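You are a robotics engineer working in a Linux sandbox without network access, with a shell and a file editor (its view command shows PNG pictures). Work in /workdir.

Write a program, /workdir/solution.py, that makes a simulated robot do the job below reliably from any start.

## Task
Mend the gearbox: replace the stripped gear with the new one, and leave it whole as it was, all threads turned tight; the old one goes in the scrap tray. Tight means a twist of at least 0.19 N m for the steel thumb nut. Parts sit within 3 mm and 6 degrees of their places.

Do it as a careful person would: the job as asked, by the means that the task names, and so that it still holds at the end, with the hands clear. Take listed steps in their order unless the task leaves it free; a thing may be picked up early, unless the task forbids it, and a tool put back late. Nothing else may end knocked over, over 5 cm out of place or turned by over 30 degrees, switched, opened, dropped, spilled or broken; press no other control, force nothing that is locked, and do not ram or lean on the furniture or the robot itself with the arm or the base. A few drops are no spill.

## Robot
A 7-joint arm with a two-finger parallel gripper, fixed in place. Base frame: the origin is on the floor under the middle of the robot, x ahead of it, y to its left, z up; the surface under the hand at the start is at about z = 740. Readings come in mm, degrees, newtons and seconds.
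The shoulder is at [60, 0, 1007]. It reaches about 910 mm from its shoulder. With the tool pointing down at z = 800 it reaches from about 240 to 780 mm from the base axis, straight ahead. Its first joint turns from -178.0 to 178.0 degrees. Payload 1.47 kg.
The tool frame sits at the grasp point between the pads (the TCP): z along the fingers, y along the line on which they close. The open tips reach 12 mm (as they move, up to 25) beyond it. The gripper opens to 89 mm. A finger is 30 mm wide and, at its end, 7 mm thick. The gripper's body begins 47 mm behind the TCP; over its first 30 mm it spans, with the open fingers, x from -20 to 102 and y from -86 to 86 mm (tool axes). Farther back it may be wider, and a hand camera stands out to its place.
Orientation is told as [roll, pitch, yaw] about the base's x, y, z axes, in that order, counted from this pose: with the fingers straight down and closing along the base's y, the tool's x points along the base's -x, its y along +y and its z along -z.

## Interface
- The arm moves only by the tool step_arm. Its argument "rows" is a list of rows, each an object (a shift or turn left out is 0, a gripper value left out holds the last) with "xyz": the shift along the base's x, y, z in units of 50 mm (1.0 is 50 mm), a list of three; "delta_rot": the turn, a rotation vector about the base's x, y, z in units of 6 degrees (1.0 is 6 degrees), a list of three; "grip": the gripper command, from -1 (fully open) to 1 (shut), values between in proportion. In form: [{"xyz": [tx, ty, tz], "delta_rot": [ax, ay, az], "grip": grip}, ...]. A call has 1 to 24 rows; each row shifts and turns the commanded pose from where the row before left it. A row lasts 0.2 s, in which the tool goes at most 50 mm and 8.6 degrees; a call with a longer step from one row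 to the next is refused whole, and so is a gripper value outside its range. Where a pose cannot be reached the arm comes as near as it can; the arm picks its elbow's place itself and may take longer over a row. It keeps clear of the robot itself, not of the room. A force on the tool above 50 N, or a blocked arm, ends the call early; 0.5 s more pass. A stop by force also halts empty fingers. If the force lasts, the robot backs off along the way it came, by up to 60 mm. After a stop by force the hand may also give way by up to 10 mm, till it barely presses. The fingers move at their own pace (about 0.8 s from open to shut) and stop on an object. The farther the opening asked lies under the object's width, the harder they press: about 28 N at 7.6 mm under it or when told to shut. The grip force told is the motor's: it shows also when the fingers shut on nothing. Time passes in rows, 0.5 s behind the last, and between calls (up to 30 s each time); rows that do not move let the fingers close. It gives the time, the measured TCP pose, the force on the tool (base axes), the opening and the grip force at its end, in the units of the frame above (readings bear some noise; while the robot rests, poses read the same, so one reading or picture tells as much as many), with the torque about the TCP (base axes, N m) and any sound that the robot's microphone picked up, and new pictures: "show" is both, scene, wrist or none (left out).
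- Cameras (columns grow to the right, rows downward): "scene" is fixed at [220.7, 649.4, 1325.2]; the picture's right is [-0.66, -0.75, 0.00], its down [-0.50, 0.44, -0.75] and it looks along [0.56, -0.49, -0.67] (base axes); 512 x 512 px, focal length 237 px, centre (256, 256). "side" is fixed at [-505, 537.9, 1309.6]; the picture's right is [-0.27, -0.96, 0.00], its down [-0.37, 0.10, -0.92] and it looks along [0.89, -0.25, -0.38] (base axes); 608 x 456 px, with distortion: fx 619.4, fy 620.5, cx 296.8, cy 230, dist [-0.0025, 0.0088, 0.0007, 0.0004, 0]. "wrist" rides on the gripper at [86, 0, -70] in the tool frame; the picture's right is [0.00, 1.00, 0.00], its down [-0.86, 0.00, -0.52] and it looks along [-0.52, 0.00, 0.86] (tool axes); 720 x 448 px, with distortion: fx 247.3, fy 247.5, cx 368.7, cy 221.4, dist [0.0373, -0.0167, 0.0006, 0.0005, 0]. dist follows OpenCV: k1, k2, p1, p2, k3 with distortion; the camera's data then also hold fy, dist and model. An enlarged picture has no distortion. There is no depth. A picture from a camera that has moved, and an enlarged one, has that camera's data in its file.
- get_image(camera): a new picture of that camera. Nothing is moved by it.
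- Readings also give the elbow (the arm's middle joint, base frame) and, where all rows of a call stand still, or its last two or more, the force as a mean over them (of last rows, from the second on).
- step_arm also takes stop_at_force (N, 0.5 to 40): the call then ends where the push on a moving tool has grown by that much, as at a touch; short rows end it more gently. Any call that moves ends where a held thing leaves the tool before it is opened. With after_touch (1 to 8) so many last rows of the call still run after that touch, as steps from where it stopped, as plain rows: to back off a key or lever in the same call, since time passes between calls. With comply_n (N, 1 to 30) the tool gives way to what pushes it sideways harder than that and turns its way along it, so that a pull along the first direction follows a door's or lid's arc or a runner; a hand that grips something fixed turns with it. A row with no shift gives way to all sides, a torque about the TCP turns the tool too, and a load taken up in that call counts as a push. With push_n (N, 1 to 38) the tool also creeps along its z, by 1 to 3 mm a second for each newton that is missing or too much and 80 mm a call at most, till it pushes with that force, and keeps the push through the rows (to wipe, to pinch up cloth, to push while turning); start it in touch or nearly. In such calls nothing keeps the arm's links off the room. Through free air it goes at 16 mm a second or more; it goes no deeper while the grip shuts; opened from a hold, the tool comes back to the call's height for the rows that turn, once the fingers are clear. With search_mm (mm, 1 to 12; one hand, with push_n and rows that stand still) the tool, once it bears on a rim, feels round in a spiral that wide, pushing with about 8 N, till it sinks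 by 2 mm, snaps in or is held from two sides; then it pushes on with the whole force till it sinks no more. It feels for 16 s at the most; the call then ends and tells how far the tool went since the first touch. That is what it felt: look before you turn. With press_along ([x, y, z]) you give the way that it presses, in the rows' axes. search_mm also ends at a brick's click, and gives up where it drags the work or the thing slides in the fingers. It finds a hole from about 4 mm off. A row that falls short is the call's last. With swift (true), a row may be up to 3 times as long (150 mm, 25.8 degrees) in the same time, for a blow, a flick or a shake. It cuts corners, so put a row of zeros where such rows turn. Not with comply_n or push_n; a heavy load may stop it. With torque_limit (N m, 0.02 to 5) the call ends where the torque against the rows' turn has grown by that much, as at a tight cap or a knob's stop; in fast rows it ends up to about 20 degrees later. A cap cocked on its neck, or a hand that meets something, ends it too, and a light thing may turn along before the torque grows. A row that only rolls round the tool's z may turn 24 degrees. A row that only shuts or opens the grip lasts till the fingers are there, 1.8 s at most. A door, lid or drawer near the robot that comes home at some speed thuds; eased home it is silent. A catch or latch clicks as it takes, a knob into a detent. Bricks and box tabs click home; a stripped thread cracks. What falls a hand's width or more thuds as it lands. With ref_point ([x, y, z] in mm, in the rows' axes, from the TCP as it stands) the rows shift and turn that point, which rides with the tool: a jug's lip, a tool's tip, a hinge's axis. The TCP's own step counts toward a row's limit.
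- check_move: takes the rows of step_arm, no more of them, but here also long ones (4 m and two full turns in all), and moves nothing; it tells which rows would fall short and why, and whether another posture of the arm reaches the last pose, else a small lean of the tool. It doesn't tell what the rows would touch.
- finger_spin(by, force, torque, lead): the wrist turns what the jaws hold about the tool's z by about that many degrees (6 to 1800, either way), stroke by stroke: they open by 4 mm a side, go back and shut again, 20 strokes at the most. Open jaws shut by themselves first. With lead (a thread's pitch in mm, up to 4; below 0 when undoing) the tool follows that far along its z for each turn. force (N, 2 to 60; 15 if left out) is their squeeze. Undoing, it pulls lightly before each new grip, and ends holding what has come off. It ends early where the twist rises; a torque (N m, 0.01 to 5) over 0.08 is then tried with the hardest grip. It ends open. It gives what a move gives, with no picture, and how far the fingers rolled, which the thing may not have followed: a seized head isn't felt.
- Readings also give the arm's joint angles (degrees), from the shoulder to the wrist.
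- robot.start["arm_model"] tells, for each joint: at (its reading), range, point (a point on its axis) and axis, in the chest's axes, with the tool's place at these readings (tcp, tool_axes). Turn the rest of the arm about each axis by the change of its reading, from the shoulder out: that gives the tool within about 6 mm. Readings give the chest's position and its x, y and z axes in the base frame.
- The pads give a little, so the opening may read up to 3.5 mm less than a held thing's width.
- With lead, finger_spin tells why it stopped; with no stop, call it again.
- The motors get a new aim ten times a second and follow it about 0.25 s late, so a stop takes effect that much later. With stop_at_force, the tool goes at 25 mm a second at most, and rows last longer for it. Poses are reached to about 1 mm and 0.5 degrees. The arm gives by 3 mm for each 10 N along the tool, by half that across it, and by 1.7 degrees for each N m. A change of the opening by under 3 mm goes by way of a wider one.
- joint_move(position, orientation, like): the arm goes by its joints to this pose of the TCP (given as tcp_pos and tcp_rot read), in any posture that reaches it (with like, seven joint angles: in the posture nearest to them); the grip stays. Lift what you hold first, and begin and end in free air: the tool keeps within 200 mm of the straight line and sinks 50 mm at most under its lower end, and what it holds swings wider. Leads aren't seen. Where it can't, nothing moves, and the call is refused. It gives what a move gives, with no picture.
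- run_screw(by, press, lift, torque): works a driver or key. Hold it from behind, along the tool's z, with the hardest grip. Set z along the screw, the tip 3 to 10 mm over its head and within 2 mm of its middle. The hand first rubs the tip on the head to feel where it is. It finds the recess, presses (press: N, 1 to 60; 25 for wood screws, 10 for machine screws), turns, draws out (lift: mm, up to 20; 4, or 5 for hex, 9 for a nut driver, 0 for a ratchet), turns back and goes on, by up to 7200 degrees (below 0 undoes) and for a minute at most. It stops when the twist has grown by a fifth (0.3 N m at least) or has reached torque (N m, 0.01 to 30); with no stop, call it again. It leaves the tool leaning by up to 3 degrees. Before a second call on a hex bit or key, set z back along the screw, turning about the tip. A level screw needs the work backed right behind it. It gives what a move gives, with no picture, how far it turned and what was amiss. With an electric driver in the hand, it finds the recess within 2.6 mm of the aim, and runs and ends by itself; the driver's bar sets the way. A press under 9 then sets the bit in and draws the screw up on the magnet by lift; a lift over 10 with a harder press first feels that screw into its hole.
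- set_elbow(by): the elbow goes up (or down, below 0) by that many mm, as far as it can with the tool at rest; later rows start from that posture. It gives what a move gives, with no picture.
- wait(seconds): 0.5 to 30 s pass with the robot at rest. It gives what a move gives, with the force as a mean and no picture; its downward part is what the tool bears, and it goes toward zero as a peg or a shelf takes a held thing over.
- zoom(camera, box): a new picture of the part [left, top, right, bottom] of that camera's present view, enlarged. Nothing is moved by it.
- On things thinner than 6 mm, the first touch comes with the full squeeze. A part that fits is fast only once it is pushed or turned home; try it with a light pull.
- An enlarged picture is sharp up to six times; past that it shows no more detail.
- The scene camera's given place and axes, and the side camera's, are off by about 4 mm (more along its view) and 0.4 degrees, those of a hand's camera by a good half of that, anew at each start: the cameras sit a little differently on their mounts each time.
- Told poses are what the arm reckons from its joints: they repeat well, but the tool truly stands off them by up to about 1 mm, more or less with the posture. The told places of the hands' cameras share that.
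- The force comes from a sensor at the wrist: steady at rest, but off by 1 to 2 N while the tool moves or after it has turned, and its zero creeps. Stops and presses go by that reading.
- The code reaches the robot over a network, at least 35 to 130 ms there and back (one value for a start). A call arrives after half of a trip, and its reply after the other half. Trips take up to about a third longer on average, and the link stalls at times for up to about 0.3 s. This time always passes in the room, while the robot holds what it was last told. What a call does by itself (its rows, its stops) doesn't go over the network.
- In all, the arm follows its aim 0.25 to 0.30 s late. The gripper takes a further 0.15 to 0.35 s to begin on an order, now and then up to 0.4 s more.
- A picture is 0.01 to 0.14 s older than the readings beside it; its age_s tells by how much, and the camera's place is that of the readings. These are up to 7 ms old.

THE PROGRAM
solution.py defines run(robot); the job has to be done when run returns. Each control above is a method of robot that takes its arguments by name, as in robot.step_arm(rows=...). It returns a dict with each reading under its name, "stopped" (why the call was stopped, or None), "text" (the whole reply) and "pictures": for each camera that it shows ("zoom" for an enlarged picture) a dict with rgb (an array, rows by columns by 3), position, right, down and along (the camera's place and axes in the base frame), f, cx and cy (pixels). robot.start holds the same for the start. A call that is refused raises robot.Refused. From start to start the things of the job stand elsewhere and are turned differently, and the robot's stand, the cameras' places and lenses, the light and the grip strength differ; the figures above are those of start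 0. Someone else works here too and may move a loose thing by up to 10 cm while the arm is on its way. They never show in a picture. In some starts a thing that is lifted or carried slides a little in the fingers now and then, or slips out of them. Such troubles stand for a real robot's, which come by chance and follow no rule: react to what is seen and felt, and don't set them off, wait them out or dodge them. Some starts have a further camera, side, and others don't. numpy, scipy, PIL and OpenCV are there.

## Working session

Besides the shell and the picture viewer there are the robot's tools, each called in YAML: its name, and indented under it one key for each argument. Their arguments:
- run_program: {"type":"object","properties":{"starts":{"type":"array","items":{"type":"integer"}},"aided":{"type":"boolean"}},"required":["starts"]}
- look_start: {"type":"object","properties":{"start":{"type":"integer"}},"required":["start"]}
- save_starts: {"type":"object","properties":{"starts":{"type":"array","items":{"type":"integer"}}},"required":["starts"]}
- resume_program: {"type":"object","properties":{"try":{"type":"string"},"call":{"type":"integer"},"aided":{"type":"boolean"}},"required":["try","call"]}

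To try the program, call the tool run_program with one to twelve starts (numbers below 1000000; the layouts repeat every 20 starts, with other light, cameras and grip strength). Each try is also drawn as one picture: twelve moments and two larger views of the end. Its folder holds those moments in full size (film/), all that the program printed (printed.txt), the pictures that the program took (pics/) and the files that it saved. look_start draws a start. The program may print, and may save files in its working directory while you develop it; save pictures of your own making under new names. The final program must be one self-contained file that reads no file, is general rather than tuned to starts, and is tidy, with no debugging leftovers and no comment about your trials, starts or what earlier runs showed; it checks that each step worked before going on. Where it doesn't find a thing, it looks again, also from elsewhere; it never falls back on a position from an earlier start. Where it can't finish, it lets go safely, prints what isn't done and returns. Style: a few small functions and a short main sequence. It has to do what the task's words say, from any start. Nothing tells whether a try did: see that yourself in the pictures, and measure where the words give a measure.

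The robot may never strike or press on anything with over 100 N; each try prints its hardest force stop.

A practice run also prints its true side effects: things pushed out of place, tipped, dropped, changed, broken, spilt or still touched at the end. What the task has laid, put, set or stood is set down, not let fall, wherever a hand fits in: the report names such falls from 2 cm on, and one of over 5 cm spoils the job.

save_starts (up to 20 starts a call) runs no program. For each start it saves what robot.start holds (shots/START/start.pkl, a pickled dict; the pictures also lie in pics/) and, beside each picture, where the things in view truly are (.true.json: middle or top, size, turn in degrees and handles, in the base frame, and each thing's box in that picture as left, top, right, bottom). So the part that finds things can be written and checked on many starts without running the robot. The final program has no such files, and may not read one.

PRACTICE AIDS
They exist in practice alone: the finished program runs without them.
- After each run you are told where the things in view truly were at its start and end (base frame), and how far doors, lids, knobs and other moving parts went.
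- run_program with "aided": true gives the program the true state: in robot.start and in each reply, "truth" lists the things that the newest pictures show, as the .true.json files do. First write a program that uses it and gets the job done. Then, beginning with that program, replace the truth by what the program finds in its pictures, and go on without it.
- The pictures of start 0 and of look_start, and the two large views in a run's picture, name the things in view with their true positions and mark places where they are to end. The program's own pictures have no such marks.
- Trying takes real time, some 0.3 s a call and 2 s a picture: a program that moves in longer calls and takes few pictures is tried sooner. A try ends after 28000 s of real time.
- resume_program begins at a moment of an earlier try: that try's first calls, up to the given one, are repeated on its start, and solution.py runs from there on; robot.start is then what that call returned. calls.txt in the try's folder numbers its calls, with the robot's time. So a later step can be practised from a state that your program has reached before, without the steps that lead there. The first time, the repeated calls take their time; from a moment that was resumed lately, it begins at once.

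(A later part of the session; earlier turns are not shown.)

```bash
cd /workdir && cat src/f_job.py && cat src/g_steps.py
```

```text
# ---------------------------------------------------------------- finding, taking and laying down parts

SEEN, CONFIRMED = 0.55, 0.42  # the least score of a fit anywhere, and of one just where the part is expected
CLEARANCE = 66
OVERVIEW_HEIGHT = 300


def sits(part, seat, height=1.5):
    return apart(part.pose.p, seat.p) < 2.5 and abs(part.pose.p[2] - seat.p[2]) < height and part.pose.tilt < 4


def plain_grip(kind):
    """The hand's pose on a part."""
    return Pose((kind.tips + TIPS) * UP)


def pitched_grip(kind, quarters, angle):
    """The hand's pose on a wheel that has tumbled by some quarter turns, pitched about the line on which the jaws close."""
    return Pose(kind.waists[quarters] * UP, rotation([0, angle, 0])) @ Pose((TIPS - 7) * UP)


class Job:
    """What is known of the gearbox and its parts, and the ways of handling a part."""

    def __init__(self, robot):
        self.hand = Hand(robot)
        self.box = self.bench = self.gear_seat = None
        self.inside = Pose()  # which way round the gears lie in the box
        self.held = self.grasp = None
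        self.nuts = [Part("thumb nut", NUT) for _ in STUDS]
        self.cover, self.tray = Part("cover", COVER), Part("scrap tray", TRAY)
        self.old, self.new = Part("stripped gear", GEAR), Part("new gear", GEAR)

    def above(self, pose, extra=0):
        """The hand's pose over a place, high enough to carry a part across the gearbox."""
        return within_reach(upright([*pose.p[:2], self.box.p[2] + CLEARANCE + extra], pose.yaw))

    def go(self, goal, opening=None):
        """Up, across and gently down to the goal. The wrist makes its wide turns over the gearbox, where there is room."""
        hand, stops = self.hand, []
        if abs(wrist_angle(goal) - hand.wrist) > 35:
            stops = [self.above(with_wrist(self.box.p, np.clip(angle, -170, 170))) for angle in (hand.wrist, wrist_angle(goal))]
        if stops or apart(hand.aim.p, goal.p) > 8:
            up, over = self.above(hand.aim), self.above(goal)
            stops = [up] * int(up.p[2] > hand.aim.p[2] + 2) + stops + [over] * int(over.p[2] > goal.p[2] + 2)
        if goal.p[2] > self.above(goal).p[2] - 10:
            hand.move(*stops, goal, opening=opening)
        else:
            hand.move(*stops or [hand.aim], opening=opening)
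            hand.move(goal, pace=10, stop_at_force=10)

    def hover(self, pose, extra=0):
        """Go to look down on a place, with the fingers out of the view unless they hold something."""
        self.go(self.above(pose, extra), None if self.held else OPEN)

    def overview(self, place):
        """Pictures all round from high over a place."""
        self.hand.raise_elbow(with_wrist([*place[:2], BENCH + OVERVIEW_HEIGHT], np.copysign(135, self.hand.wrist)))
        if not self.held:
            self.hand.grip(44)
        return self.hand.look_round()

    def survey_bench(self):
        """Map the bench anew. If the gearbox has moved, so has all that is on it."""
        self.hover(with_wrist(self.box.p, np.clip(self.hand.wrist, -170, 170)), 110)
        pictures, closed = self.overview(self.box.p), sits(self.cover, self.box)
        box, score = fit_box(pictures[1::2], LID if closed else BOX_EDGES, self.box.p)
        log('refind', box.p - self.box.p, wrap(box.yaw - self.box.yaw, 180), score); keep('refind', [pictures, self.box])
        if score > 0.4:
            shift = Pose(box.p).at_height(self.box.p[2]).spun(self.box.yaw + wrap(box.yaw - self.box.yaw, 180)) @ self.box.inv()
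            for part in (self.cover, *self.nuts):
                if closed and part.pose.p[2] > self.box.p[2] - 2:
                    part.pose = shift @ part.pose
            self.box = shift @ self.box
        self.bench = Bench(pictures, self.box @ (-BOX_HEIGHT * UP))

    def easiest(self, poses):
        return max(poses, key=lambda pose: self.bench.ease(pose, self.hand.wrist))

    def facing(self, part, pose):
        """The part's pose, turned and shifted so that the hand can best see it and get at it."""
        if part.kind is TRAY:
            return self.easiest(spun(pose, 360, 15)) @ Pose([35, 0, 0])
        if part.kind is COVER:
            return pose if abs(wrist_angle(pose)) < 160 else pose.spun(180)
        foot = pose.p - (3 + 7 * np.sin(np.radians(pose.tilt))) * UP
        ground = [foot + circle(radius, 0, 48) for radius in range(12, 37, 4)]
        things = [self.box @ self.inside @ BOX_EDGES, self.cover.pose @ RIB] + [other.edges for other in self.others(part)]
        points, uphill, costs = joined(*ground, *things)[:, 0], 0 if part.on_rim else bearing(pose.R[2]), {}
        for turn in range(0, 360, 90 if part.on_rim else 15):
            for shift in (0, -8, 8):
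                way = pose.spun(uphill + turn) @ Pose([shift, 0, 0])
                clashes = in_the_way((way @ Pose(part.kind.tips * UP)).inv() @ points, part.shape.grip + 11)
                awkward = abs(wrist_angle(way)) > 165 or way.R[2, 0] > 0.4  # the wrist at its stop, or the camera too low
                costs[way] = awkward, clashes, part.on_rim and turn > 0, abs(shift)
        return self.easiest([way for way in costs if costs[way] == min(costs.values())])

    def others(self, part):
        return [other for other in (*self.nuts, self.cover, self.old, self.new, self.tray) if other is not part and other.pose]

    def look_for(self, part, place, margin):
        """A picture of a place, in which the part's look-alikes and what the hand holds are blanked."""
        alike = [other for other in self.others(part) if other is self.held or other.kind is part.kind
                 or (part.kind is NUT and other.kind is GEAR and self.handy(other))]
        if self.held:
            self.held.pose = self.hand.pose @ self.grasp
        return without(self.hand.look(place, margin), [other.hull for other in alike])

    def sees(self, part, guess, reach=25):
        """Whether the part shows near the guess from where the hand is; if so, its pose is noted."""
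        kind = part.kind
        picture = self.look_for(part, guess @ (kind.top * UP), kind.size[0] / 2 + reach)
        pose, score, quarters = fit_any_way(picture, kind, guess, reach)
        log('sees', part.name, pose.p, pose.p - guess.p, 'tilt', pose.tilt, 'score', score, 'TUMBLED' * quarters); keep('sees', [part.name, picture, guess, reach, pose, score])
        unmoved = guess is part.pose and all(abs(pose.p - guess.p) < [2, 2, 5]) and slant(pose, guess) < 3
        if score < (CONFIRMED if unmoved else SEEN):
            return False
        for level in [self.bench.z] + [self.box.p[2]] * (kind is COVER):
            if pose.tilt < 3.5 and -5.5 < pose.p[2] - level < (5 if quarters else 2.5):
                pose = upright([*pose.p[:2], level], pose.yaw)
                pose = pose if quarters else fit_exactly(picture, kind, pose, 3)
        if kind is COVER and abs(wrap(pose.yaw - part.pose.yaw)) > 90:
            pose = pose.spun(180)
        part.pose, part.lost, part.quarters = pose, False, quarters
        return True

    def guesses(self, part):
        """Where a part may be: where it was, anywhere round that, or anywhere on the bench."""
        if part.pose:
            yield part.pose
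            for wrist in (-60, 60):
                yield from self.guesses_round(part, with_wrist(part.pose.p, wrist).at_height(self.bench.z))
        else:
            yield from self.bench.hints(part.kind)[:1]
        self.survey_bench()
        yield from self.bench.hints(part.kind)

    def guesses_round(self, part, near):
        self.hover(near, 110)
        picture = self.look_for(part, near.p, 150)
        guess, score = scan(picture, part.kind, near)
        hulls = [self.box @ joined(HOUSING, PLATE)] + [other.hull for other in self.others(part) if other.kind.waists]
        return [guess] * int(score > 0.3) + small_things(without(picture, hulls), near)

    def locate(self, part):
        """Find a part, and leave the hand over it. What shows at an unexpected height is looked at again."""
        for guess in self.guesses(part):
            for _ in range(3):
                self.hover(self.facing(part, guess) @ Pose(70 * UP))
                if not self.sees(part, guess):
                    break
                if abs(part.pose.p[2] - guess.p[2]) < 6:
                    return part.pose
                guess = part.pose
        raise Failed(f"the {part.name} cannot be found")

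    def reach_for(self, part, pose):
        """Bring the open jaws round a part, with the hand turned as `pose` is."""
        hand, goal = self.hand, within_reach(pose @ plain_grip(part.kind))
        goal = goal.moved(pose.R[:, 2] * 0.2 * slant(goal, pose))
        self.go(goal.moved(pose.R[:, 2] * 22), part.shape.grip + 11)
        if hand.feel(goal.p - hand.aim.p, 5, 3.5) and np.linalg.norm(hand.pose.p - goal.p) > 2.5 + pose.tilt / 16:
            raise Failed(f"something is in the way of the {part.name}")

    def pick(self, part):
        """Grip and lift a part that has just been seen. What resists is put back."""
        hand, pose = self.hand, part.pose
        self.reach_for(part, self.facing(part, pose if pose.tilt > 3 else upright(pose.p, pose.yaw)))
        by_its_faces = part.on_rim and abs(wrap(hand.aim.yaw - pose.yaw, 180)) > 45
        hand.grip(SHUT)
        hand.expect(NUT.top if by_its_faces else part.shape.grip)
        grasp = hand.pose.inv() @ pose
        self.held, self.grasp = part, grasp if part.on_rim else grasp.spun(wrap(grasp.yaw, part.kind.period) - grasp.yaw)
        if hand.feel(20 * UP, 10, 3):
            if not hand.empty:
                hand.feel((pose @ grasp.inv()).p - hand.aim.p)
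                hand.let_go()
            self.held, part.lost = None, True
            raise Failed(f"the {part.name} did not come up")

    def notice_loss(self):
        """If the fingers have shut, what they held lies somewhere below."""
        if self.held and self.hand.empty:
            print(f"The {self.held.name} has slipped out of the fingers.")
            pose = self.hand.pose @ self.grasp
            self.held.pose, self.held.lost, self.held = upright([*pose.p[:2], self.bench.z], pose.yaw), True, None

    def check_grasp(self):
        """See how the held part sits in the fingers now; tells whether that could be made out."""
        self.notice_loss()
        if not self.held:
            raise Failed("the hand is empty")
        hand, kind, expected = self.hand, self.held.kind, self.hand.pose @ self.grasp
        picture = hand.look(expected @ kind.outline, 12)
        pose, score = fit_held(picture, kind, expected)
        log('grasp', self.held.name, expected.inv() @ pose.p, 'slant', slant(pose, expected), 'score', score); keep('grasp', [self.held.name, picture, expected, 10, pose, score])
        unmoved = slant(pose, expected) < 1.5 and abs(pose.p[2] - expected.p[2]) < 1.2
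        if score < (CONFIRMED if unmoved else SEEN) or self.held.quarters:
            return False
        if unmoved:
            pose = fit_exactly(picture, kind, Pose([*pose.p[:2], expected.p[2]], expected.R), 1.5)
        self.grasp = hand.pose.inv() @ pose
        log('  ->', self.grasp.p, self.grasp.yaw)
        return True

    def carrying(self, pose, yaw, period):
        """The hand's pose, as near to `yaw` as turning by whole periods allows, that has the held part at `pose`."""
        turn = wrap(yaw - (pose @ self.grasp.inv()).yaw)
        return pose.spun(period * round(turn / period)) @ self.grasp.inv()

    def lower(self, goal, beyond=4):
        """Let the hand down until it touches, and tell how far it then is above the goal."""
        hand = self.hand
        fall = hand.aim.p[2] - goal.p[2]
        if not (fall > 22 and hand.feel((6 - fall) * UP, 4, 4)):
            hand.feel((goal.p[2] - beyond - hand.aim.p[2]) * UP)
        log('lower', hand.pose.p - goal.p)
        if hand.empty:
            raise Failed("the hand is empty")
        return hand.pose.p[2] - goal.p[2]

    def release(self):
        """Let go of the held part, draw back, and see where it stays."""
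        hand, part = self.hand, self.held
        part.pose = hand.pose @ self.grasp
        hand.let_go()
        self.held = None
        hand.move(hand.aim.moved(20 * UP), pace=15)
        self.hover(hand.aim)
        if not self.sees(part, part.pose):
            self.locate(part)

    def lay(self, place, leeway):
        """Set the held part down at a place whose height is known to within `leeway`; tells whether it was free."""
        period = 360 if self.held.kind is COVER else 1
        self.go(self.carrying(place, place.yaw, period).moved(36 * UP))
        if not self.check_grasp():
            leeway += 20
        goal = self.carrying(place, place.yaw, period)
        if slant(goal, self.hand.aim) > 1:
            self.hand.move(goal.moved(36 * UP))
        if abs(self.lower(goal, leeway + 3)) > leeway:
            return False
        self.release()
        return True

    def park(self):
        """Set the held part down on a free piece of the mat."""
        part = self.held
        for _ in range(4):
            place = self.bench.free_place(part.kind.size, self.hand.aim, self.others(part))
            if self.lay(place, 3):
                return
            self.bench.taken |= self.bench.area(place @ part.kind.outline)
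        raise Failed(f"there is no room for the {part.name}")

    def turn_over(self):
        """Turn the held nut or gear the right way up by quarter turns, resting it on top of the gearbox for each new grip."""
        hand, part, kind = self.hand, self.held, self.held.kind
        rest = self.box @ Pose(RIB_HEIGHT * UP if kind is NUT else self.inside @ WHEEL_SEAT @ (GEAR.top * UP))
        self.go((rest @ self.grasp.inv()).moved(25 * UP))
        for quarters in range(part.quarters, -1, -1):
            self.lower(rest @ self.grasp.inv())
            hand.grip(hand.opening + 7)
            self.held, part.pose, part.quarters, part.lost = None, rest, quarters, True
            hand.move(rest @ (pitched_grip(kind, quarters, -35) if quarters else plain_grip(kind)))
            hand.grip(SHUT)
            hand.expect(part.shape.grip)
            self.held, self.grasp = part, (pitched_grip(kind, quarters - 1, 55) if quarters else plain_grip(kind)).inv()
            hand.move(hand.aim.moved(25 * UP), (rest @ self.grasp.inv()).moved(20 * UP), pace=15)

    def handy(self, part):
        """Whether a part stands flat on the mat, where the upright hand can get at it."""
        flat = not (part.lost or part.quarters) and part.pose.tilt < 1 and abs(part.pose.p[2] - self.bench.z) < 1
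        return flat and overreach(part.pose.moved(35 * UP)) <= 0

    def put_on_mat(self, part):
        """See to it that the hand is empty and the part stands handy."""
        if self.held:
            self.park()
        for _ in range(4):
            if not self.handy(part):
                self.locate(part)
            if self.handy(part):
                return
            self.pick(part)
            if part.quarters and abs(self.grasp.yaw) < 45:
                self.turn_over()
            self.park()
        raise Failed(f"the {part.name} does not stay flat on the mat")

    def fetch(self, part):
        """Take a part squarely in hand."""
        self.locate(part)
        self.put_on_mat(part)
        self.pick(part)

    def insert(self, seat, yaw, period, depth):
        """Bring the held part down on the pins of its seat, which are `depth` high; tells the hand's pose once it is seated."""
        hand, overhang = self.hand, 70 * (self.held.kind is COVER)
        self.go(self.carrying(seat, yaw, period) @ Pose([-overhang, 0, depth + 18]))
        if not self.check_grasp() or self.grasp.tilt > (3 if self.held.kind is NUT else 10):
            raise Failed(f"the {self.held.name} sits askew in the fingers")
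        goal = self.carrying(seat, yaw, period)
        hand.move(goal.moved((depth + 9) * UP), goal.moved((depth + 4) * UP), pace=20)
        self.lower(goal)
        return goal
# ---------------------------------------------------------------- the steps of the job

STROKE = 286
LEAD = PITCH * STROKE / 360
SNUG, TIGHT, FIRM = 0.17, 0.2, 0.3


def calibrate(hand, box):
    """Learn how the camera sits on its mount by seeing the nuts from all sides and touching the cover's rib."""
    hand.move(with_wrist(box @ (85 * UP), np.copysign(135, hand.wrist)), opening=89)
    hand.mount_error, sights = Pose(), []
    for picture in hand.look_round([box @ stud @ (NUT.top * UP) for stud in STUDS], 24):
        for stud in STUDS:
            if fit_loose(picture, NUT, box @ stud, 12)[1] > 0.45:
                seen = picture["camera"].inv() @ fit_exactly(picture, NUT, box @ stud, 12) @ (NUT.top * UP)
                sights.append((picture["camera"], seen / np.linalg.norm(seen), stud @ (NUT.top * UP)))
    if len(sights) < 6:
        raise Failed("the thumb nuts do not show")

    def unpack(x):
        return Pose(hand.mount.R.T @ [x[0], x[1], 0], rotation(x[2:5])), box.moved(x[5:8], UP * x[8])

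    def misses(x):
        error, pose = unpack(x)
        off = [np.cross((camera @ error).inv() @ (pose @ top), ray) for camera, ray, top in sights]
        return np.concatenate([np.ravel(off) / 0.15, x[:2] / 2.5, x[2:5] / 0.2])

    fit = least_squares(misses, np.zeros(9), loss="soft_l1", f_scale=2)
    log('calib', fit.x, len(sights), fit.fun.std() * .15)
    error, box = unpack(fit.x)
    hand.move(Pose(box @ ((RIB_HEIGHT + TIPS + 9) * UP), hand.aim.R), opening=SHUT)
    if np.median(abs(fit.fun)) > 3 or not hand.feel(-20 * UP):
        raise Failed("the gearbox is not where it seemed to be")
    lift = hand.pose.p[2] - TIPS - RIB_HEIGHT - box.p[2]
    log('touch', lift, box.p[2] + lift)
    hand.mount_error = error.moved(hand.mount.R.T @ UP * lift)
    return box.moved(UP * lift)


def find_gearbox(job):
    hand = job.hand
    pictures = list(dict(hand.robot.start["pictures"], wrist=hand.look()).values())
    for hint in gearbox_hints(pictures):
        pictures = job.overview(hint); keep('over', pictures)
        box, score = fit_box(pictures[2:], CLOSED_BOX, [*hint[:2], BENCH + BOX_HEIGHT])
        if score > 0.5:
            box = calibrate(hand, box)
            job.box = job.cover.pose = min(spun(box, 360, 180), key=lambda pose: abs(wrist_angle(pose)))
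            job.bench = Bench(pictures, box @ (-BOX_HEIGHT * UP))
            for nut, stud in zip(job.nuts, STUDS):
                nut.pose = job.box @ stud
            return
    raise Failed("the gearbox does not show")


def grip_nut(job, nut, guess, wrist):
    """Bring the open jaws round a nut that is on its stud."""
    hand = job.hand
    job.go(with_wrist(guess @ (55 * UP), wrist), NUT.grip + 11)
    picture = hand.look(guess @ NUT.outline, 10)
    if fit_loose(picture, NUT, guess, 10)[1] < 0.45:
        job.survey_bench()
        raise Failed("the thumb nut does not show on its stud")
    nut.pose = fit_exactly(picture, NUT, guess, 10)
    log('nut', nut.pose.p - guess.p)
    job.reach_for(nut, with_wrist(nut.pose.p, wrist))


def unscrew(job, nut, seat):
    """Undo a nut stroke by stroke, until a light pull lifts it off."""
    hand = job.hand
    grip_nut(job, nut, nut.pose, STROKE / 2)
    for _ in range(14):
        rise = np.clip(seat.p[2] + THREAD_LENGTH - nut.pose.p[2], 0, LEAD)
        hand.send([grip_row(SHUT)] + roll_rows(STROKE, rise))
        nut.pose = nut.pose.moved(rise * UP)
        hand.expect(NUT.grip)
        turning = Pose(nut.pose @ plain_grip(NUT).p, hand.aim.R)
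        if nut.pose.p[2] - seat.p[2] > THREAD_LENGTH - 1 and not hand.feel(12 * UP, 4, 1):
            job.held, job.grasp = nut, plain_grip(NUT).inv()
            return
        hand.send(hand.path([turning], 5) + [grip_row(NUT.grip + 9)] + roll_rows(-STROKE))
    raise Failed("the thumb nut does not come off")


def take_off_nut(job, index):
    nut, seat = job.nuts[index], job.box @ STUDS[index]
    if not job.held and sits(nut, seat, THREAD_LENGTH + 2):
        unscrew(job, nut, seat)
    job.put_on_mat(nut)


def take_off_cover(job):
    job.put_on_mat(job.cover)


def survey_gears(job):
    """Look into the open gearbox and note its pose and that of the middle gear's seat."""
    view = job.easiest([job.box.spun(90), job.box.spun(-90)])
    job.hover(view @ Pose([40, 0, 0]))
    picture = job.hand.look(job.box @ PLATE - 10 * UP, 10); keep('open', [picture, job.box])
    box, score, seat = fit_open_box(picture, job.box, 10)
    if score < 0.45:
        job.survey_bench()
        raise Failed("the gears do not show")
    job.box, job.gear_seat = upright(box.p, job.box.yaw + wrap(box.yaw - job.box.yaw, 180)), seat
    job.inside = job.box.inv() @ box


def scrap_old_gear(job):
    if job.held is not job.old:
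        if not job.old.pose:
            survey_gears(job)
            job.old.pose = job.gear_seat
        job.locate(job.old)
        job.pick(job.old)
    tray, floor = job.locate(job.tray), job.bench.z + TRAY_FLOOR - MAT_THICKNESS / 2  # on the mat or beside it
    if not job.lay(upright(tray.at_height(floor).p, job.hand.aim.yaw), 9):
        raise Failed("the tray's floor is not where it shows")
    if any(abs(tray.inv() @ job.old.pose.p) > [40, 32, 18]):
        raise Failed("the stripped gear is not in the tray")


def fit_new_gear(job):
    hand = job.hand
    job.put_on_mat(job.new)
    survey_gears(job)
    job.fetch(job.new)
    goal = job.insert(job.gear_seat, job.box.yaw, GEAR.period, GEAR.top)
    if hand.pose.p[2] - goal.p[2] > GEAR.top - 2:
        hand.feel_round()
    for swing in (2, -4, 7, -10, 14, -18, 18, -18, 9):
        if not 2 < hand.pose.p[2] - goal.p[2] < 12:
            break
        hand.send([row(-UP)] + roll_rows(swing, step=0.7))
        job.lower(goal)
    if abs(hand.pose.p[2] - goal.p[2]) > 2:
        raise Failed("the new gear does not go in")
    job.release()
    if not sits(job.new, job.gear_seat):
        raise Failed("the new gear is not seated")


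def fit_cover(job):
    job.put_on_mat(job.cover)
    survey_gears(job)
    job.fetch(job.cover)
    goal = job.insert(job.box, job.box.yaw, 360, 4 + STUD_HEIGHT)
    for _ in range(2):
        if job.hand.pose.p[2] - goal.p[2] > 2:
            job.hand.feel_round()
    if abs(job.hand.pose.p[2] - goal.p[2]) > 2:
        raise Failed("the cover does not go on")
    job.release()
    if not sits(job.cover, job.box):
        raise Failed("the cover is not seated")


def find_stud(job, index):
    """The exact seat of a nut, from a look straight down on its stud."""
    seat = job.box @ STUDS[index]
    job.hover(job.easiest([job.box.spun(180 * index + turn) for turn in (-40, 0, 40)]))
    picture = job.hand.look(seat.p, 12); keep('stud', [picture, seat])
    view = TopView(picture, seat @ (STUD_HEIGHT * UP), 12, 0.1)
    pose, score = refine(view, STUD_TOP, search(view, STUD_TOP, [seat], 6)[0], [1, 1, 0, 0, 0, 0], (3, 2, 2))
    log('stud', pose.p - seat.p, score)
    if score < SEEN:
        job.survey_bench()
        raise Failed("the stud does not show")
    return pose


def start_nut(job, index):
    """Set a nut on its stud and turn it under a light push; a pull shows whether the thread has caught."""
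    hand, nut = job.hand, job.nuts[index]
    job.put_on_mat(nut)
    start = find_stud(job, index).moved(THREAD_LENGTH * UP)
    job.fetch(nut)
    goal = job.insert(start, with_wrist(start.p, -STROKE / 2).yaw, 1, STUD_HEIGHT - THREAD_LENGTH)
    if abs(hand.pose.p[2] - goal.p[2]) > 2.5:
        raise Failed("the thumb nut has missed its stud")
    pushed = start.moved((hand.pose.p[2] - goal.p[2] - 1.2) * UP)
    turns = [pushed.spun(-STROKE * t).moved(-LEAD * t * UP) @ start.inv() @ goal for t in np.linspace(0, 1, 10)]
    hand.send(hand.path(turns, 5))
    if not hand.feel(14 * UP, 7, 1):
        raise Failed("the thumb nut has not caught its thread")
    hand.grip(NUT.grip + 11)
    job.held, nut.pose = None, start.moved(-LEAD * UP)


def regrip(hand, nut, opening, angle):
    """Grip a nut anew, with the wrist far enough back to turn it clockwise by `angle`; tells the twist's idle reading."""
    back = with_wrist(nut.pose @ plain_grip(NUT).p, min(hand.wrist, STROKE / 2 - angle))
    hand.send([grip_row(NUT.grip + 9)] + hand.path([upright(back.p, hand.aim.yaw), back], 5))
    idle = hand.twist
    hand.grip(opening)
    hand.expect(NUT.grip)
    return idle


def turn_firmly(hand, nut):
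    """Turn a nut on in small steps till it is firm or the pads slip; tells the most twist (N m) that it steadily bore."""
    twists = [regrip(hand, nut, SHUT, 60)]
    for step in range(40):
        hand.send(roll_rows(-2))
        twists.append(hand.twist)
        loose, slipping = step > 6 and max(twists) - twists[0] < SNUG / 2, step > 24 and max(twists[-3:]) < max(twists)
        if loose or slipping or min(twists[-2:]) - twists[0] >= FIRM:
            break
    hand.grip(NUT.grip + 11)
    twists = np.subtract(twists, np.linspace(twists[0], hand.twist, len(twists)))
    log('tight', np.minimum(twists[1:], twists[:-1]).max(), 'peak', twists.max(), 'steps', len(twists), 'idle', hand.twist)
    return np.minimum(twists[1:], twists[:-1]).max()


def tighten_nut(job, index):
    """Run a nut down with a lighter grip, then turn it tight slowly with the full one."""
    hand, nut, seat = job.hand, job.nuts[index], job.box @ STUDS[index]
    grip_nut(job, nut, nut.pose, np.clip(hand.wrist, -STROKE / 2, STROKE / 2))
    for _ in range(24):
        regrip(hand, nut, NUT.grip - 6, STROKE)
        snug = hand.send(roll_rows(-STROKE, -LEAD), torque_limit=SNUG)
        nut.pose = nut.pose.at_height(max(seat.p[2], nut.pose.p[2] - PITCH * (hand.wrist + STROKE / 2) / 360))
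        twist = turn_firmly(hand, nut) if snug or nut.pose.p[2] <= seat.p[2] else 0
        if twist >= TIGHT:
            break
    else:
        raise Failed("the thumb nut does not get tight")
    job.hover(hand.aim)
    if not (job.sees(nut, nut.pose) and nut.pose.p[2] - seat.p[2] < 2):
        raise Failed("the thumb nut is not down on the cover")
    print(f"Thumb nut {index + 1} is tightened to {twist:.2f} N m.")


STEPS = [
    ("find the gearbox", find_gearbox),
    ("find the new gear", lambda job: job.locate(job.new)),
    ("find the scrap tray", lambda job: job.locate(job.tray)),
    ("take off the first nut", lambda job: take_off_nut(job, 0)),
    ("take off the second nut", lambda job: take_off_nut(job, 1)),
    ("take off the cover", take_off_cover),
    ("lay the stripped gear in the scrap tray", scrap_old_gear),
    ("fit the new gear", fit_new_gear),
    ("fit the cover", fit_cover),
    ("start the first nut", lambda job: start_nut(job, 0)),
    ("tighten the first nut", lambda job: tighten_nut(job, 0)),
    ("start the second nut", lambda job: start_nut(job, 1)),
    ("tighten the second nut", lambda job: tighten_nut(job, 1)),
]


def attempt(job, name, step):
    for _ in range(6):
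        try:
            step(job)
            return True
        except (Failed, job.hand.robot.Refused) as trouble:
            print(f"{name}: {trouble}"); log('TROUBLE', trouble)
            job.notice_loss()
    return False


def stand_clear(job):
    """Lay down whatever is still held, and lift the open hand away."""
    if job.held:
        attempt(job, "lay down the part in hand", lambda job: job.held and job.park())
    if job.held:
        job.hand.feel(-150 * UP, 4, 3)
    job.hand.let_go()
    job.hand.feel(20 * UP, 8, 4)
    job.hand.send(job.hand.path([within_reach(job.hand.aim.moved(100 * UP))], 35))


def run(robot):
    """Do the steps in order. A failed one ends the job, unless it only leaves the stripped gear outside of the tray."""
    job, undone = Job(robot), [name for name, _ in STEPS]
    for name, step in STEPS:
        if attempt(job, name, step):
            undone.remove(name)
        elif not (step is scrap_old_gear and job.old.pose and not sits(job.old, job.gear_seat)):
            break
    stand_clear(job)
    print("Not done: " + "; ".join(undone) if undone else "The gearbox is mended.")
```

```bash
cd /workdir && for d in runs/028_start* runs/030_start* runs/031_start*; do grep -m1 "sees stripped" $d/printed.txt; done; ls runs | tail -5; cat build.sh; sed -n 108,118p runs/033_start113/calls.txt | cut -c1-300
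```

```text
033_start113
033_start147
033_start148
034_start113
035_start113
#!/bin/bash
# build.sh [dev [statefile|- [stop-step]]]
cd /workdir; python3 - "$@" <<'P'
import glob,sys,re
fs=sorted(glob.glob('src/[a-y]_*.py'))
s='\n\n\n'.join(open(f).read().strip() for f in fs)+'\n'
if 'dev' in sys.argv:
    s+=open('src/z_dev.py').read()
    if len(sys.argv)>2 and sys.argv[2]!='-': s+='_STATE = %r\n'%open(sys.argv[2]).read()
    if len(sys.argv)>3: s+='_STOP = %r\n'%sys.argv[3]
else:
    s=re.sub(r"(?m)^ *(if .*: )?(log|keep)\(.*\n","",s); s=re.sub(r"; (log|keep)\(.*","",s)
open('solution.py','w').write(s); compile(s,'solution.py','exec')
P
date
108 244.8 s zoom
109 246.7 s step_arm
110 248.7 s step_arm
111 250.7 s step_arm
112 251.8 s step_arm
113 253.8 s step_arm
114 257.8 s step_arm
115 257.9 s zoom
116 259.5 s step_arm
117 262.4 s step_arm
118 262.5 s zoom
```

```bash
cd /workdir && ls runs/031_start* -d | head -3; ls $(ls -d runs/031_start* | head -1); cat src/z_dev.py | head -40; cat brief.sh
```

```text
runs/031_start107
runs/031_start108
runs/031_start127
calls.txt
data.pkl
film
film.png
log.txt
pics
printed.txt
solution.py
state_0.txt
state_102.txt
state_122.txt
state_157.txt
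state_174.txt
state_20.txt
state_204.txt
state_22.txt
state_24.txt
state_260.txt
state_277.txt
state_55.txt
state_86.txt


# ---- development harness
import pickle as _pk, io as _io, base64 as _b64, zlib as _zl
np.set_printoptions(precision=2, suppress=True, linewidth=200)
_K = {}
_STATE = None
def log(*a):
    with open('log.txt', 'a') as f: print('   ', *[round(float(x), 2) if isinstance(x, (float, np.floating)) else x for x in a], file=f)
def _plain(x):
    if type(x).__name__ in ('Pose', 'Bench'): return {'_cls': type(x).__name__, **_plain(dict(x.__dict__))}
    if isinstance(x, dict): return {k: _plain(v) for k, v in x.items()}
    if isinstance(x, list): return [_plain(v) for v in x]
    return x
def keep(k, v): _K.setdefault(k, []).append(_plain(v))
class _Spy:
    def __init__(s, r): s._r = r; s.start = r.start; s.Refused = r.Refused; s.n = 0
    def __getattr__(s, name):
        if name.startswith('__'): raise AttributeError(name)
        def call(**k):
            rep = getattr(s._r, name)(**k); s.n += 1
            with open('log.txt', 'a') as f:
                if 'tcp_pos' in rep:
                    extra = [l for l in rep['text'].split('\n') if not l.startswith(('t:', 'tcp_', 'ft_', 'mom', 'grip', 'finger_f', 'joint', 'elbow', 'chest', 'mean f'))]
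                    extra = ['TOUCH' if 'force on the tool changed by as much as was asked' in e else e[:260] for e in extra]
                    print(s.n, 't%.0f' % rep['t'], *rep['tcp_pos'], '|', *rep['tcp_rot'], 'F', *rep['ft_force'], 'Mz', rep['moment'][2], 'w', rep['gripper_width'], round(rep['finger_force']), 'q7', round(rep['joint angles'][6]), *[f'{a[:6]}={b}' for a, b in k.items() if a not in ('rows', 'position', 'like', 'orientation')], *extra, file=f)
            return rep
        return call
_NAMES = 'Pose Bench Part Job Hand GEAR NUT COVER TRAY'.split()
class _P(_pk.Pickler):
    def persistent_id(s, o):
        if type(o) is _Spy: return 'robot'
        for n in _NAMES:
            if o is globals()[n]: return n
_attempt = attempt
def attempt(job, name, step):
    n = job.hand.robot.n; log('=====', name, 'after call', n)
    job.hand.lens = dict(job.hand.lens, rgb=job.hand.lens['rgb'] * 0)
    b = _io.BytesIO(); _P(b).dump((job, name, n)); open(f'state_{n}.txt', 'w').write(_b64.b64encode(_zl.compress(b.getvalue())).decode())
    if name == _STOP: raise _Stop
#!/bin/bash
# brief.sh runs/NNN_start*  : only the remarkable lines
for d in "$@"; do echo "== $d"; python3 - $d <<'P'
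import sys,re
step=''
for l in open(sys.argv[1]+'/log.txt'):
    l=' '.join(l.split()); v=[[float(x) for x in m.split()] for m in re.findall(r'\[([-0-9. e]+)\]',l)]
    if l.startswith('====='): step=l[6:]; continue
    sc=re.search(r'score ([-0-9.]+)',l); sc=float(sc[1]) if sc else 1
    odd=(l.startswith('grasp') and (max(map(abs,v[0]))>2 or sc<.62 or float(re.search(r'slant ([0-9.]+)',l)[1])>2)) or (l.startswith('sees') and (sc<.65 or (max(map(abs,v[1]))>3.5 and 'find the' not in step and 'tray' not in l) or float(re.search(r'tilt ([0-9.]+)',l)[1])>2.5)) \
        or 'TUMBLED' in l or l.startswith(('TROUBLE','scan','search','tight','refind')) or ('stopped' in l and 'torque grew' not in l) or 'sound' in l.lower() or 'heard' in l
    if odd:
        if step: print('  #',step); step=''
        print('    ',l[:200])
P
done
```

```bash
cd /workdir && for d in runs/028_start* runs/030_start* runs/031_start*; do grep -m1 -A5 "sees stripped" $d/log.txt | cut -c1-130 | sed -n '1p;4,5p' | tr '\n' '#' | sed 's/  */ /g' | cut -c1-330; echo; done
```

```text
 sees stripped gear [489.86 307.84 786.7 ] [ 0.58 -0.4 -0.4 ] tilt 0.07 score 0.85 #109 t250 490.3 307.8 821.5 | -0.1 0.0 -92.4 F 0.0 0.0 0.5 Mz 0.01 w 24.7 0 q7 -46 stop_a=5 TOUCH#110 t251 489.8 308.1 821.6 | -0.1 0.0 -92.4 F -0.2 -0.1 0.1 Mz 0.0 w 13.7 28 q7 -46#

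 sees stripped gear [441.4 355.45 786.9 ] [ 0.36 0.3 -0.7 ] tilt 0.17 score 0.87 #111 t253 441.5 355.9 822.3 | 0.1 0.2 -160.5 F -0.9 -1.1 3.2 Mz 0.03 w 24.8 0 q7 31 stop_a=5# off [0.1 0.5 1.4] [-0.03 -0.22 0.05]#

 sees stripped gear [451.45 310.32 787.01] [-0.17 -0.2 -0.29] tilt 0.11 score 0.83 #109 t241 451.1 310.7 821.7 | -0.1 0.3 -112.4 F 0.6 0.1 1.9 Mz 0.01 w 24.8 0 q7 -22 stop_a=5#110 t243 451.3 310.5 821.1 | 0.0 0.2 -112.4 F 0.7 -0.9 0.8 Mz 0.0 w 13.7 28 q7 -22#

 sees stripped gear [448.57 285.66 787.33] [-0.24 0.02 -0.07] tilt 0.1 score 0.86 # off [-1.1 0.1 -0.6] [ 0.25 -0.16 -0.31]#109 t248 448.4 285.2 821.8 | 0.0 0.3 -122.7 F -0.4 -0.7 2.7 Mz 0.02 w 25.2 1 q7 -13 stop_a=5#

 sees stripped gear [448.96 250.34 787.24] [-0.38 -0.09 -0.16] tilt 0.23 score 0.86 #109 t233 449.5 250.3 821.8 | -0.1 0.1 -120.7 F -0.2 -0.7 1.6 Mz 0.02 w 24.8 0 q7 -19 stop_a=5#110 t234 449.4 250.5 821.3 | -0.1 0.0 -120.7 F 0.0 -0.3 0.8 Mz 0.0 w 13.6 28 q7 -19#

 sees stripped gear [347.47 337.64 787.38] [-0.26 0.09 -0.22] tilt 0.21 score 0.86 #109 t242 347.0 337.7 822.4 | 0.3 -0.1 -178.6 F 0.1 -0.3 0.5 Mz -0.01 w 24.9 0 q7 54 stop_a=5 TOUCH#110 t243 347.0 337.8 822.4 | 0.3 -0.1 -178.6 F 0.1 0.1 0.1 Mz -0.01 w 13.9 28 q7 54#

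 sees stripped gear [432.31 276.55 787.46] [-0.21 -0.27 -0.24] tilt 0.12 score 0.87 #109 t242 432.3 276.7 822.1 | 0.0 0.1 -131.7 F 0.1 0.1 1.7 Mz 0.0 w 24.8 0 q7 -6 stop_a=5#110 t244 432.1 276.6 821.6 | 0.0 0.1 -131.7 F -0.7 0.1 1.9 Mz 0.0 w 13.7 28 q7 -6#

 sees stripped gear [461.72 317.84 786.72] [-0.35 -0.36 -0.88] tilt 0.25 score 0.86 #109 t244 462.2 317.5 822.2 | 0.0 -0.1 -136.4 F 0.2 -0.5 2.6 Mz 0.01 w 24.8 0 q7 2 stop_a=5# off [ 0.5 -0.3 1.5] [-0.07 0.07 -0.08]#

 sees stripped gear [551.91 289.12 788.39] [-0.01 0.08 -0.11] tilt 0.19 score 0.86 #109 t240 552.0 288.6 823.1 | 0.3 0.1 -116.0 F 0.3 0.3 0.4 Mz 0.0 w 25.2 0 q7 -28 stop_a=5#110 t242 551.9 288.8 822.7 | 0.3 0.1 -116.5 F -0.1 0.5 1.5 Mz 0.0 w 13.7 21 q7 -27#

 sees stripped gear [301.34 330.04 786.74] [-0.29 0.13 -0.46] tilt 0.05 score 0.87 #110 t255 302.1 330.4 822.0 | -0.2 0.1 -158.3 F -0.3 -0.1 0.5 Mz 0.01 w 24.8 0 q7 42 stop_a=5 TOUCH#111 t257 301.8 329.5 821.9 | -0.2 0.1 -158.3 F -0.2 0.6 -0.4 Mz 0.0 w 14.0 28 q7 42#

 sees stripped gear [515.19 211.24 786.79] [-0.47 -0.18 -0.61] tilt 0.07 score 0.86 #111 t242 514.9 211.4 822.1 | 0.0 0.0 -138.0 F 0.0 -0.1 0.4 Mz 0.01 w 24.7 0 q7 -11 stop_a=5 TOUCH#112 t243 515.0 211.2 822.1 | 0.0 0.0 -138.0 F 0.6 -0.4 -0.3 Mz 0.0 w 13.5 27 q7 -11#

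 sees stripped gear [437.4 277.89 787. ] [-0.41 -0.11 -0.2 ] tilt 0.17 score 0.86 #109 t235 437.7 278.1 821.8 | 0.1 0.0 -169.4 F -0.1 -0.5 2.0 Mz 0.0 w 24.8 0 q7 33 stop_a=5#110 t236 437.6 278.0 821.1 | 0.1 0.0 -169.4 F -0.2 -0.1 0.8 Mz 0.0 w 14.0 28 q7 33#

 sees stripped gear [451.36 310.31 787.48] [ 0.33 -0.21 0.18] tilt 0.15 score 0.84 #109 t237 451.7 310.3 821.9 | 0.0 0.1 -112.1 F -0.2 0.0 0.3 Mz 0.01 w 24.8 0 q7 -22 stop_a=5 TOUCH#110 t238 451.6 310.3 821.9 | 0.0 0.1 -112.1 F -0.7 0.5 -0.1 Mz 0.01 w 13.6 28 q7 -22#

 sees stripped gear [448.79 286.03 787.24] [ 0.06 -0.34 -0.16] tilt 0.18 score 0.86 #127 t297 448.8 285.9 822.1 | -0.2 -0.1 -121.9 F -0.1 0.0 2.1 Mz 0.0 w 25.2 0 q7 -17 stop_a=5#128 t298 448.9 286.0 821.6 | -0.3 -0.1 -121.9 F -0.2 0.4 1.1 Mz 0.0 w 13.5 20 q7 -17#

 sees stripped gear [450.07 249.95 787.73] [ 0.09 -0.08 0.03] tilt 0.07 score 0.85 #109 t236 450.0 250.1 822.0 | 0.0 0.1 -120.8 F -0.4 -0.4 1.1 Mz 0.01 w 25.1 0 q7 -17 stop_a=5 TOUCH#110 t237 450.0 250.1 822.0 | 0.0 0.1 -120.8 F -0.3 0.0 0.0 Mz 0.0 w 13.7 26 q7 -17#

 sees stripped gear [346.81 338.04 786.88] [-0.38 -0.1 -0.52] tilt 0.2 score 0.85 #109 t231 347.4 338.4 821.9 | -0.3 0.1 -178.4 F -0.1 -0.6 2.3 Mz 0.0 w 24.8 0 q7 54 stop_a=5# off [0.6 0.4 1. ] [ 0.3 -0.09 0.09]#

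 sees stripped gear [432.15 277.3 787.08] [ 0.11 -0.37 -0.42] tilt 0.04 score 0.86 # off [-1.4 0.2 0. ] [0.07 0.08 0.09]#109 t239 431.4 277.1 822.0 | -0.2 0.0 -131.3 F 0.3 -0.3 1.3 Mz 0.02 w 24.9 0 q7 -4 stop_a=5 TOUCH#

 sees stripped gear [460.37 317.16 786.29] [-0.33 0.15 -0.61] tilt 0.52 score 0.85 #109 t238 460.6 317.7 821.8 | 0.1 0.0 -136.3 F 0.7 0.5 2.4 Mz -0.02 w 24.8 0 q7 3 stop_a=5# off [0.2 0.5 1.5] [-0.07 -0.07 0.08]#

 sees stripped gear [550.44 289.64 786.97] [-0.04 -0.25 -0.33] tilt 0.13 score 0.86 #109 t242 550.2 289.7 821.7 | 0.1 0.3 -116.1 F 0.3 0.0 1.8 Mz 0.0 w 25.0 0 q7 -26 stop_a=5#110 t243 550.3 289.7 821.0 | 0.0 0.3 -116.1 F -0.3 0.2 1.1 Mz 0.0 w 13.4 28 q7 -26#

 sees stripped gear [300.97 329.15 787.04] [-0.41 0.24 -0.26] tilt 0.08 score 0.86 #110 t248 300.6 329.4 822.3 | 0.0 -0.2 -158.6 F 0.0 -0.5 0.6 Mz 0.01 w 24.8 0 q7 11 stop_a=5 TOUCH#111 t249 300.6 329.3 822.2 | 0.1 -0.2 -158.6 F 0.0 -0.1 0.0 Mz 0.0 w 14.0 28 q7 11#

 sees stripped gear [516.13 211.58 787.07] [ 0.18 -0.23 -0.43] tilt 0.13 score 0.86 #111 t244 516.0 211.2 822.0 | -0.2 0.0 -137.3 F -0.1 0.2 1.2 Mz 0.01 w 24.7 0 q7 -13 stop_a=5#112 t245 515.8 211.2 821.5 | -0.2 0.0 -137.3 F -0.8 0.2 1.6 Mz 0.0 w 13.5 25 q7 -13#

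 sees stripped gear [437.15 278.6 786.88] [-0.37 0.1 -0.42] tilt 0.1 score 0.87 #109 t238 437.4 278.1 821.7 | -0.2 0.1 -169.2 F 0.2 -0.6 1.3 Mz -0.01 w 24.9 0 q7 36 stop_a=5#110 t239 437.2 278.3 821.1 | -0.2 0.1 -169.2 F -0.2 0.5 1.3 Mz -0.01 w 13.9 28 q7 36#

 sees stripped gear [426.16 196.36 787.02] [-0.03 -0.28 -0.58] tilt 0.21 score 0.86 #110 t235 426.3 196.5 822.2 | 0.3 0.3 -119.1 F -0.3 -0.5 3.5 Mz 0.02 w 25.2 0 q7 -32 stop_a=5# off [0.1 0.1 1.2] [ 0.12 -0.41 0.05]#

 sees stripped gear [400.04 378.32 786.86] [-0.01 -0.21 -0.44] tilt 0.2 score 0.86 #109 t232 400.4 378.3 821.6 | -0.4 0.2 -146.3 F -0.5 -1.0 2.9 Mz 0.01 w 24.8 0 q7 20 stop_a=5#110 t233 399.5 378.0 821.3 | -0.4 0.2 -146.3 F -0.3 -0.9 1.3 Mz 0.0 w 14.0 28 q7 20#

 sees stripped gear [382.07 307.8 786.3 ] [-0.35 -0.07 -0.2 ] tilt 0.22 score 0.86 #109 t241 381.9 307.9 821.6 | 0.2 0.1 -142.5 F -0.1 -0.1 0.7 Mz 0.01 w 24.8 0 q7 18 stop_a=5 TOUCH#110 t243 381.9 307.9 821.7 | 0.3 0.1 -142.5 F 0.0 -0.1 0.2 Mz 0.0 w 13.9 28 q7 18#

 sees stripped gear [402.9 412.89 786.76] [-0.17 -0.09 -0.34] tilt 0.26 score 0.86 #109 t251 403.0 412.7 821.8 | -0.1 0.3 -114.7 F 0.1 0.1 0.3 Mz 0.0 w 24.8 0 q7 -6 stop_a=5 TOUCH#110 t252 402.9 412.7 821.7 | -0.1 0.2 -114.7 F -0.1 0.0 -0.3 Mz 0.0 w 13.5 28 q7 -6#

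 sees stripped gear [384.23 308.76 786.96] [-0.2 -0.16 -0.34] tilt 0.22 score 0.84 #108 t240 384.2 309.2 843.0 | 0.2 0.0 -142.6 F 0.1 0.0 0.0 Mz 0.0 w 24.8 0 q7 13 stop_a=10#109 t242 384.8 309.3 821.7 | 0.1 0.0 -142.5 F -0.2 -0.5 2.5 Mz 0.01 w 24.8 0 q7 17 stop_a=5#

 sees stripped gear [402.93 412.83 787.3 ] [-0.28 -0.31 -0.4 ] tilt 0.22 score 0.85 #139 t319 402.8 413.3 822.3 | 0.0 0.0 -114.8 F -0.5 -0.5 1.5 Mz 0.0 w 24.8 0 q7 -3 stop_a=5#140 t320 402.7 413.2 821.5 | 0.0 0.0 -114.8 F -0.7 -0.1 1.3 Mz 0.0 w 13.6 28 q7 -3#

 sees stripped gear [469.23 366.73 786.51] [ 0.34 -0.23 -0.59] tilt 0.15 score 0.86 #111 t234 469.3 366.7 821.6 | 0.2 0.1 -3.3 F -1.1 -0.8 2.5 Mz 0.02 w 24.8 0 q7 -120 stop_a=5#112 t236 469.2 366.7 821.1 | 0.2 0.1 -3.3 F -0.6 -0.2 1.5 Mz 0.0 w 13.5 28 q7 -120#

 sees stripped gear [382.33 307.54 787.11] [-0.16 -0.58 -0.49] tilt 0.1 score 0.88 #109 t238 381.8 307.4 821.9 | -0.1 0.0 -127.8 F -0.3 0.0 0.6 Mz 0.0 w 24.8 0 q7 2 stop_a=5 TOUCH#110 t239 381.8 307.3 821.9 | -0.1 0.0 -127.8 F 0.0 0.2 0.3 Mz 0.0 w 13.7 28 q7 2#

 sees stripped gear [402.73 412.6 787.08] [ 0.11 -0.28 -0.32] tilt 0.22 score 0.85 #109 t262 402.6 411.9 822.0 | 0.2 0.0 -114.7 F -0.4 -0.5 1.8 Mz 0.01 w 25.2 0 q7 -6 stop_a=5#110 t263 402.4 412.2 821.3 | 0.1 0.0 -114.7 F -0.1 0.6 1.4 Mz -0.01 w 13.6 28 q7 -6#

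 sees stripped gear [373.21 -20.42 786.91] [-0.18 -0.34 -0.39] tilt 0.08 score 0.86 #109 t236 372.7 -20.5 821.7 | -0.1 0.0 -161.7 F 0.1 -0.1 0.5 Mz 0.0 w 24.8 0 q7 -18 stop_a=5 TOUCH#110 t237 372.6 -20.5 821.6 | -0.1 0.0 -161.7 F -0.1 0.0 0.2 Mz 0.0 w 13.6 27 q7 -18#

 sees stripped gear [441.17 284.84 786.67] [ 0.12 -0.28 -0.63] tilt 0.01 score 0.85 #109 t238 441.6 284.6 821.7 | -0.3 -0.2 -116.4 F -0.2 -0.7 2.8 Mz 0.03 w 25.2 0 q7 -19 stop_a=5#110 t240 441.3 285.0 821.3 | -0.4 -0.2 -116.4 F -1.0 1.0 1.9 Mz 0.01 w 13.7 27 q7 -19#

 sees stripped gear [447.48 302.17 786.99] [-0.22 0.22 -0.41] tilt 0.1 score 0.86 #109 t244 447.4 302.2 822.3 | 0.2 0.2 -123.8 F -0.9 -0.1 2.4 Mz 0.02 w 25.2 0 q7 -12 stop_a=5# off [-0.1 0. 1.3] [ 0.05 -0.28 0.24]#

 sees stripped gear [488.53 307.28 785.87] [-0.25 -0.33 -0.23] tilt 0.19 score 0.83 #109 t238 488.7 307.2 820.8 | 0.3 0.0 -92.6 F 0.0 0.2 1.8 Mz 0.01 w 25.1 0 q7 -44 stop_a=5#110 t239 488.6 307.3 819.9 | 0.2 0.0 -92.6 F 0.0 0.2 0.9 Mz 0.0 w 13.5 23 q7 -44#

 sees stripped gear [439.51 355.18 787.34] [ 0.33 -0.37 -0.06] tilt 0.31 score 0.86 #111 t248 439.6 355.6 822.0 | 0.0 0.0 -160.2 F 0.2 0.1 1.3 Mz 0.02 w 24.9 0 q7 30 stop_a=5#112 t249 439.4 355.1 821.4 | 0.0 0.0 -160.2 F 0.1 0.2 0.5 Mz 0.01 w 13.9 28 q7 30#
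```

```bash
cd /workdir && cat runs/02[5-9]_start*/log.txt runs/03*_start*/log.txt 2>/dev/null | grep -i "stopped" | grep -v "torque grew" | sed 's/.*q7 [-0-9]* //' | cut -c1-170 | sort | uniq -c | sort -rn | head -20; grep -n "tips" src/*.py | grep -v z_dev; cat ed.py
```

```text
      2 stop_a=10 stopped in row 1: the held thing left the tool; the commanded pose is now the measured one
      1 stopped in row 5: the held thing left the tool; the commanded pose is now the measured one
      1 stop_a=10 stopped in row 7: the held thing left the tool; the commanded pose is now the measured one
      1 push_n=6 search=3 the tool went since the first touch: [0.9, -1.7, -17.0] stopped in row 3: it sank and bears again, or is held from two sides; the commanded pose is now 
      1 push_n=6 search=3 the tool went since the first touch: [0.4, -1.6, -17.0] stopped in row 3: it sank and bears again, or is held from two sides; the commanded pose is now 
      1 push_n=6 search=3 the tool went since the first touch: [0.3, -1.4, -17.0] stopped in row 3: it sank and bears again, or is held from two sides; the commanded pose is now 
      1 push_n=6 search=3 the tool went since the first touch: [-1.9, 0.6, -17.1] stopped in row 3: it sank and bears again, or is held from two sides; the commanded pose is now 
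      1 push_n=6 search=3 the tool went since the first touch: [-1.9, 0.1, -17.1] stopped in row 3: it sank and bears again, or is held from two sides; the commanded pose is now 
      1 push_n=6 search=3 the tool went since the first touch: [-0.8, -0.8, -16.5] stopped in row 3: it sank and bears again, or is held from two sides; the commanded pose is now
      1 push_n=6 search=3 the tool went since the first touch: [-0.7, -1.6, -10.7] stopped in row 3: it sank and bears again, or is held from two sides; the commanded pose is now
      1 push_n=6 search=3 the tool went since the first touch: [-0.7, -0.4, 0.0] stopped in row 3: it sank and bears again, or is held from two sides; the commanded pose is now t
      1 push_n=6 search=3 the tool went since the first touch: [-0.7, -0.4, -0.2] stopped in row 3: it sank and bears again, or is held from two sides; the commanded pose is now 
      1 push_n=6 search=3 the tool went since the first touch: [-0.4, 0.7, 0.0] stopped in row 3: it sank and bears again, or is held from two sides; the commanded pose is now th
      1 push_n=6 search=3 the tool went since the first touch: [-0.4, -0.3, -16.2] stopped in row 3: it sank and bears again, or is held from two sides; the commanded pose is now
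      1 push_n=6 search=3 the tool went since the first touch: [-0.3, -0.9, -0.1] stopped in row 3: it sank and bears again, or is held from two sides; the commanded pose is now 
      1 push_n=6 search=3 the tool went since the first touch: [-0.3, -0.7, 0.0] stopped in row 3: it sank and bears again, or is held from two sides; the commanded pose is now t
      1 push_n=6 search=3 the tool went since the first touch: [-0.3, -0.6, 0.1] stopped in row 3: it sank and bears again, or is held from two sides; the commanded pose is now t
      1 push_n=6 search=3 the tool went since the first touch: [-0.1, -1.6, -17.0] stopped in row 3: it sank and bears again, or is held from two sides; the commanded pose is now
      1 push_n=6 search=3 the tool went since the first touch: [-0.1, -0.6, -16.3] stopped in row 3: it sank and bears again, or is held from two sides; the commanded pose is now
src/b_parts.py:31:# which it looks the same; grip: its width between the pads; tips: the finger tips' height on it; waists: the height of
src/b_parts.py:33:Kind = namedtuple("Kind", "outline top size period grip tips waists", defaults=[None] * 3)
src/e_hand.py:41:    """How many of the points, given from between the finger tips, lie in the path of the fingers as they come down."""
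src/f_job.py:14:    return Pose((kind.tips + TIPS) * UP)
src/f_job.py:93:                clashes = in_the_way((way @ Pose(part.kind.tips * UP)).inv() @ points, part.shape.grip + 11)
def sub(f,*pairs):
    p=f'/workdir/src/{f}.py'; s=open(p).read()
    for a,b in zip(pairs[::2],pairs[1::2]):
        assert s.count(a)==1,(f,s.count(a),a)
        s=s.replace(a,b)
    open(p,'w').write(s)
def redef(f,name,new):
    """replace a def (function or method) by name"""
    import ast
    p=f'/workdir/src/{f}.py'; s=open(p).read(); L=s.split('\n')
    n=[x for x in ast.walk(ast.parse(s)) if isinstance(x,ast.FunctionDef) and x.name==name]; assert len(n)==1,(name,len(n))
    L[n[0].lineno-1:n[0].end_lineno]=new.strip('\n').split('\n') if new.strip() else []
    import re
    s=re.sub(r'\n{4,}','\n\n\n','\n'.join(L)); s=re.sub(r'\n{3,}(    )',r'\n\n\1',s)
    open(p,'w').write(s)
```

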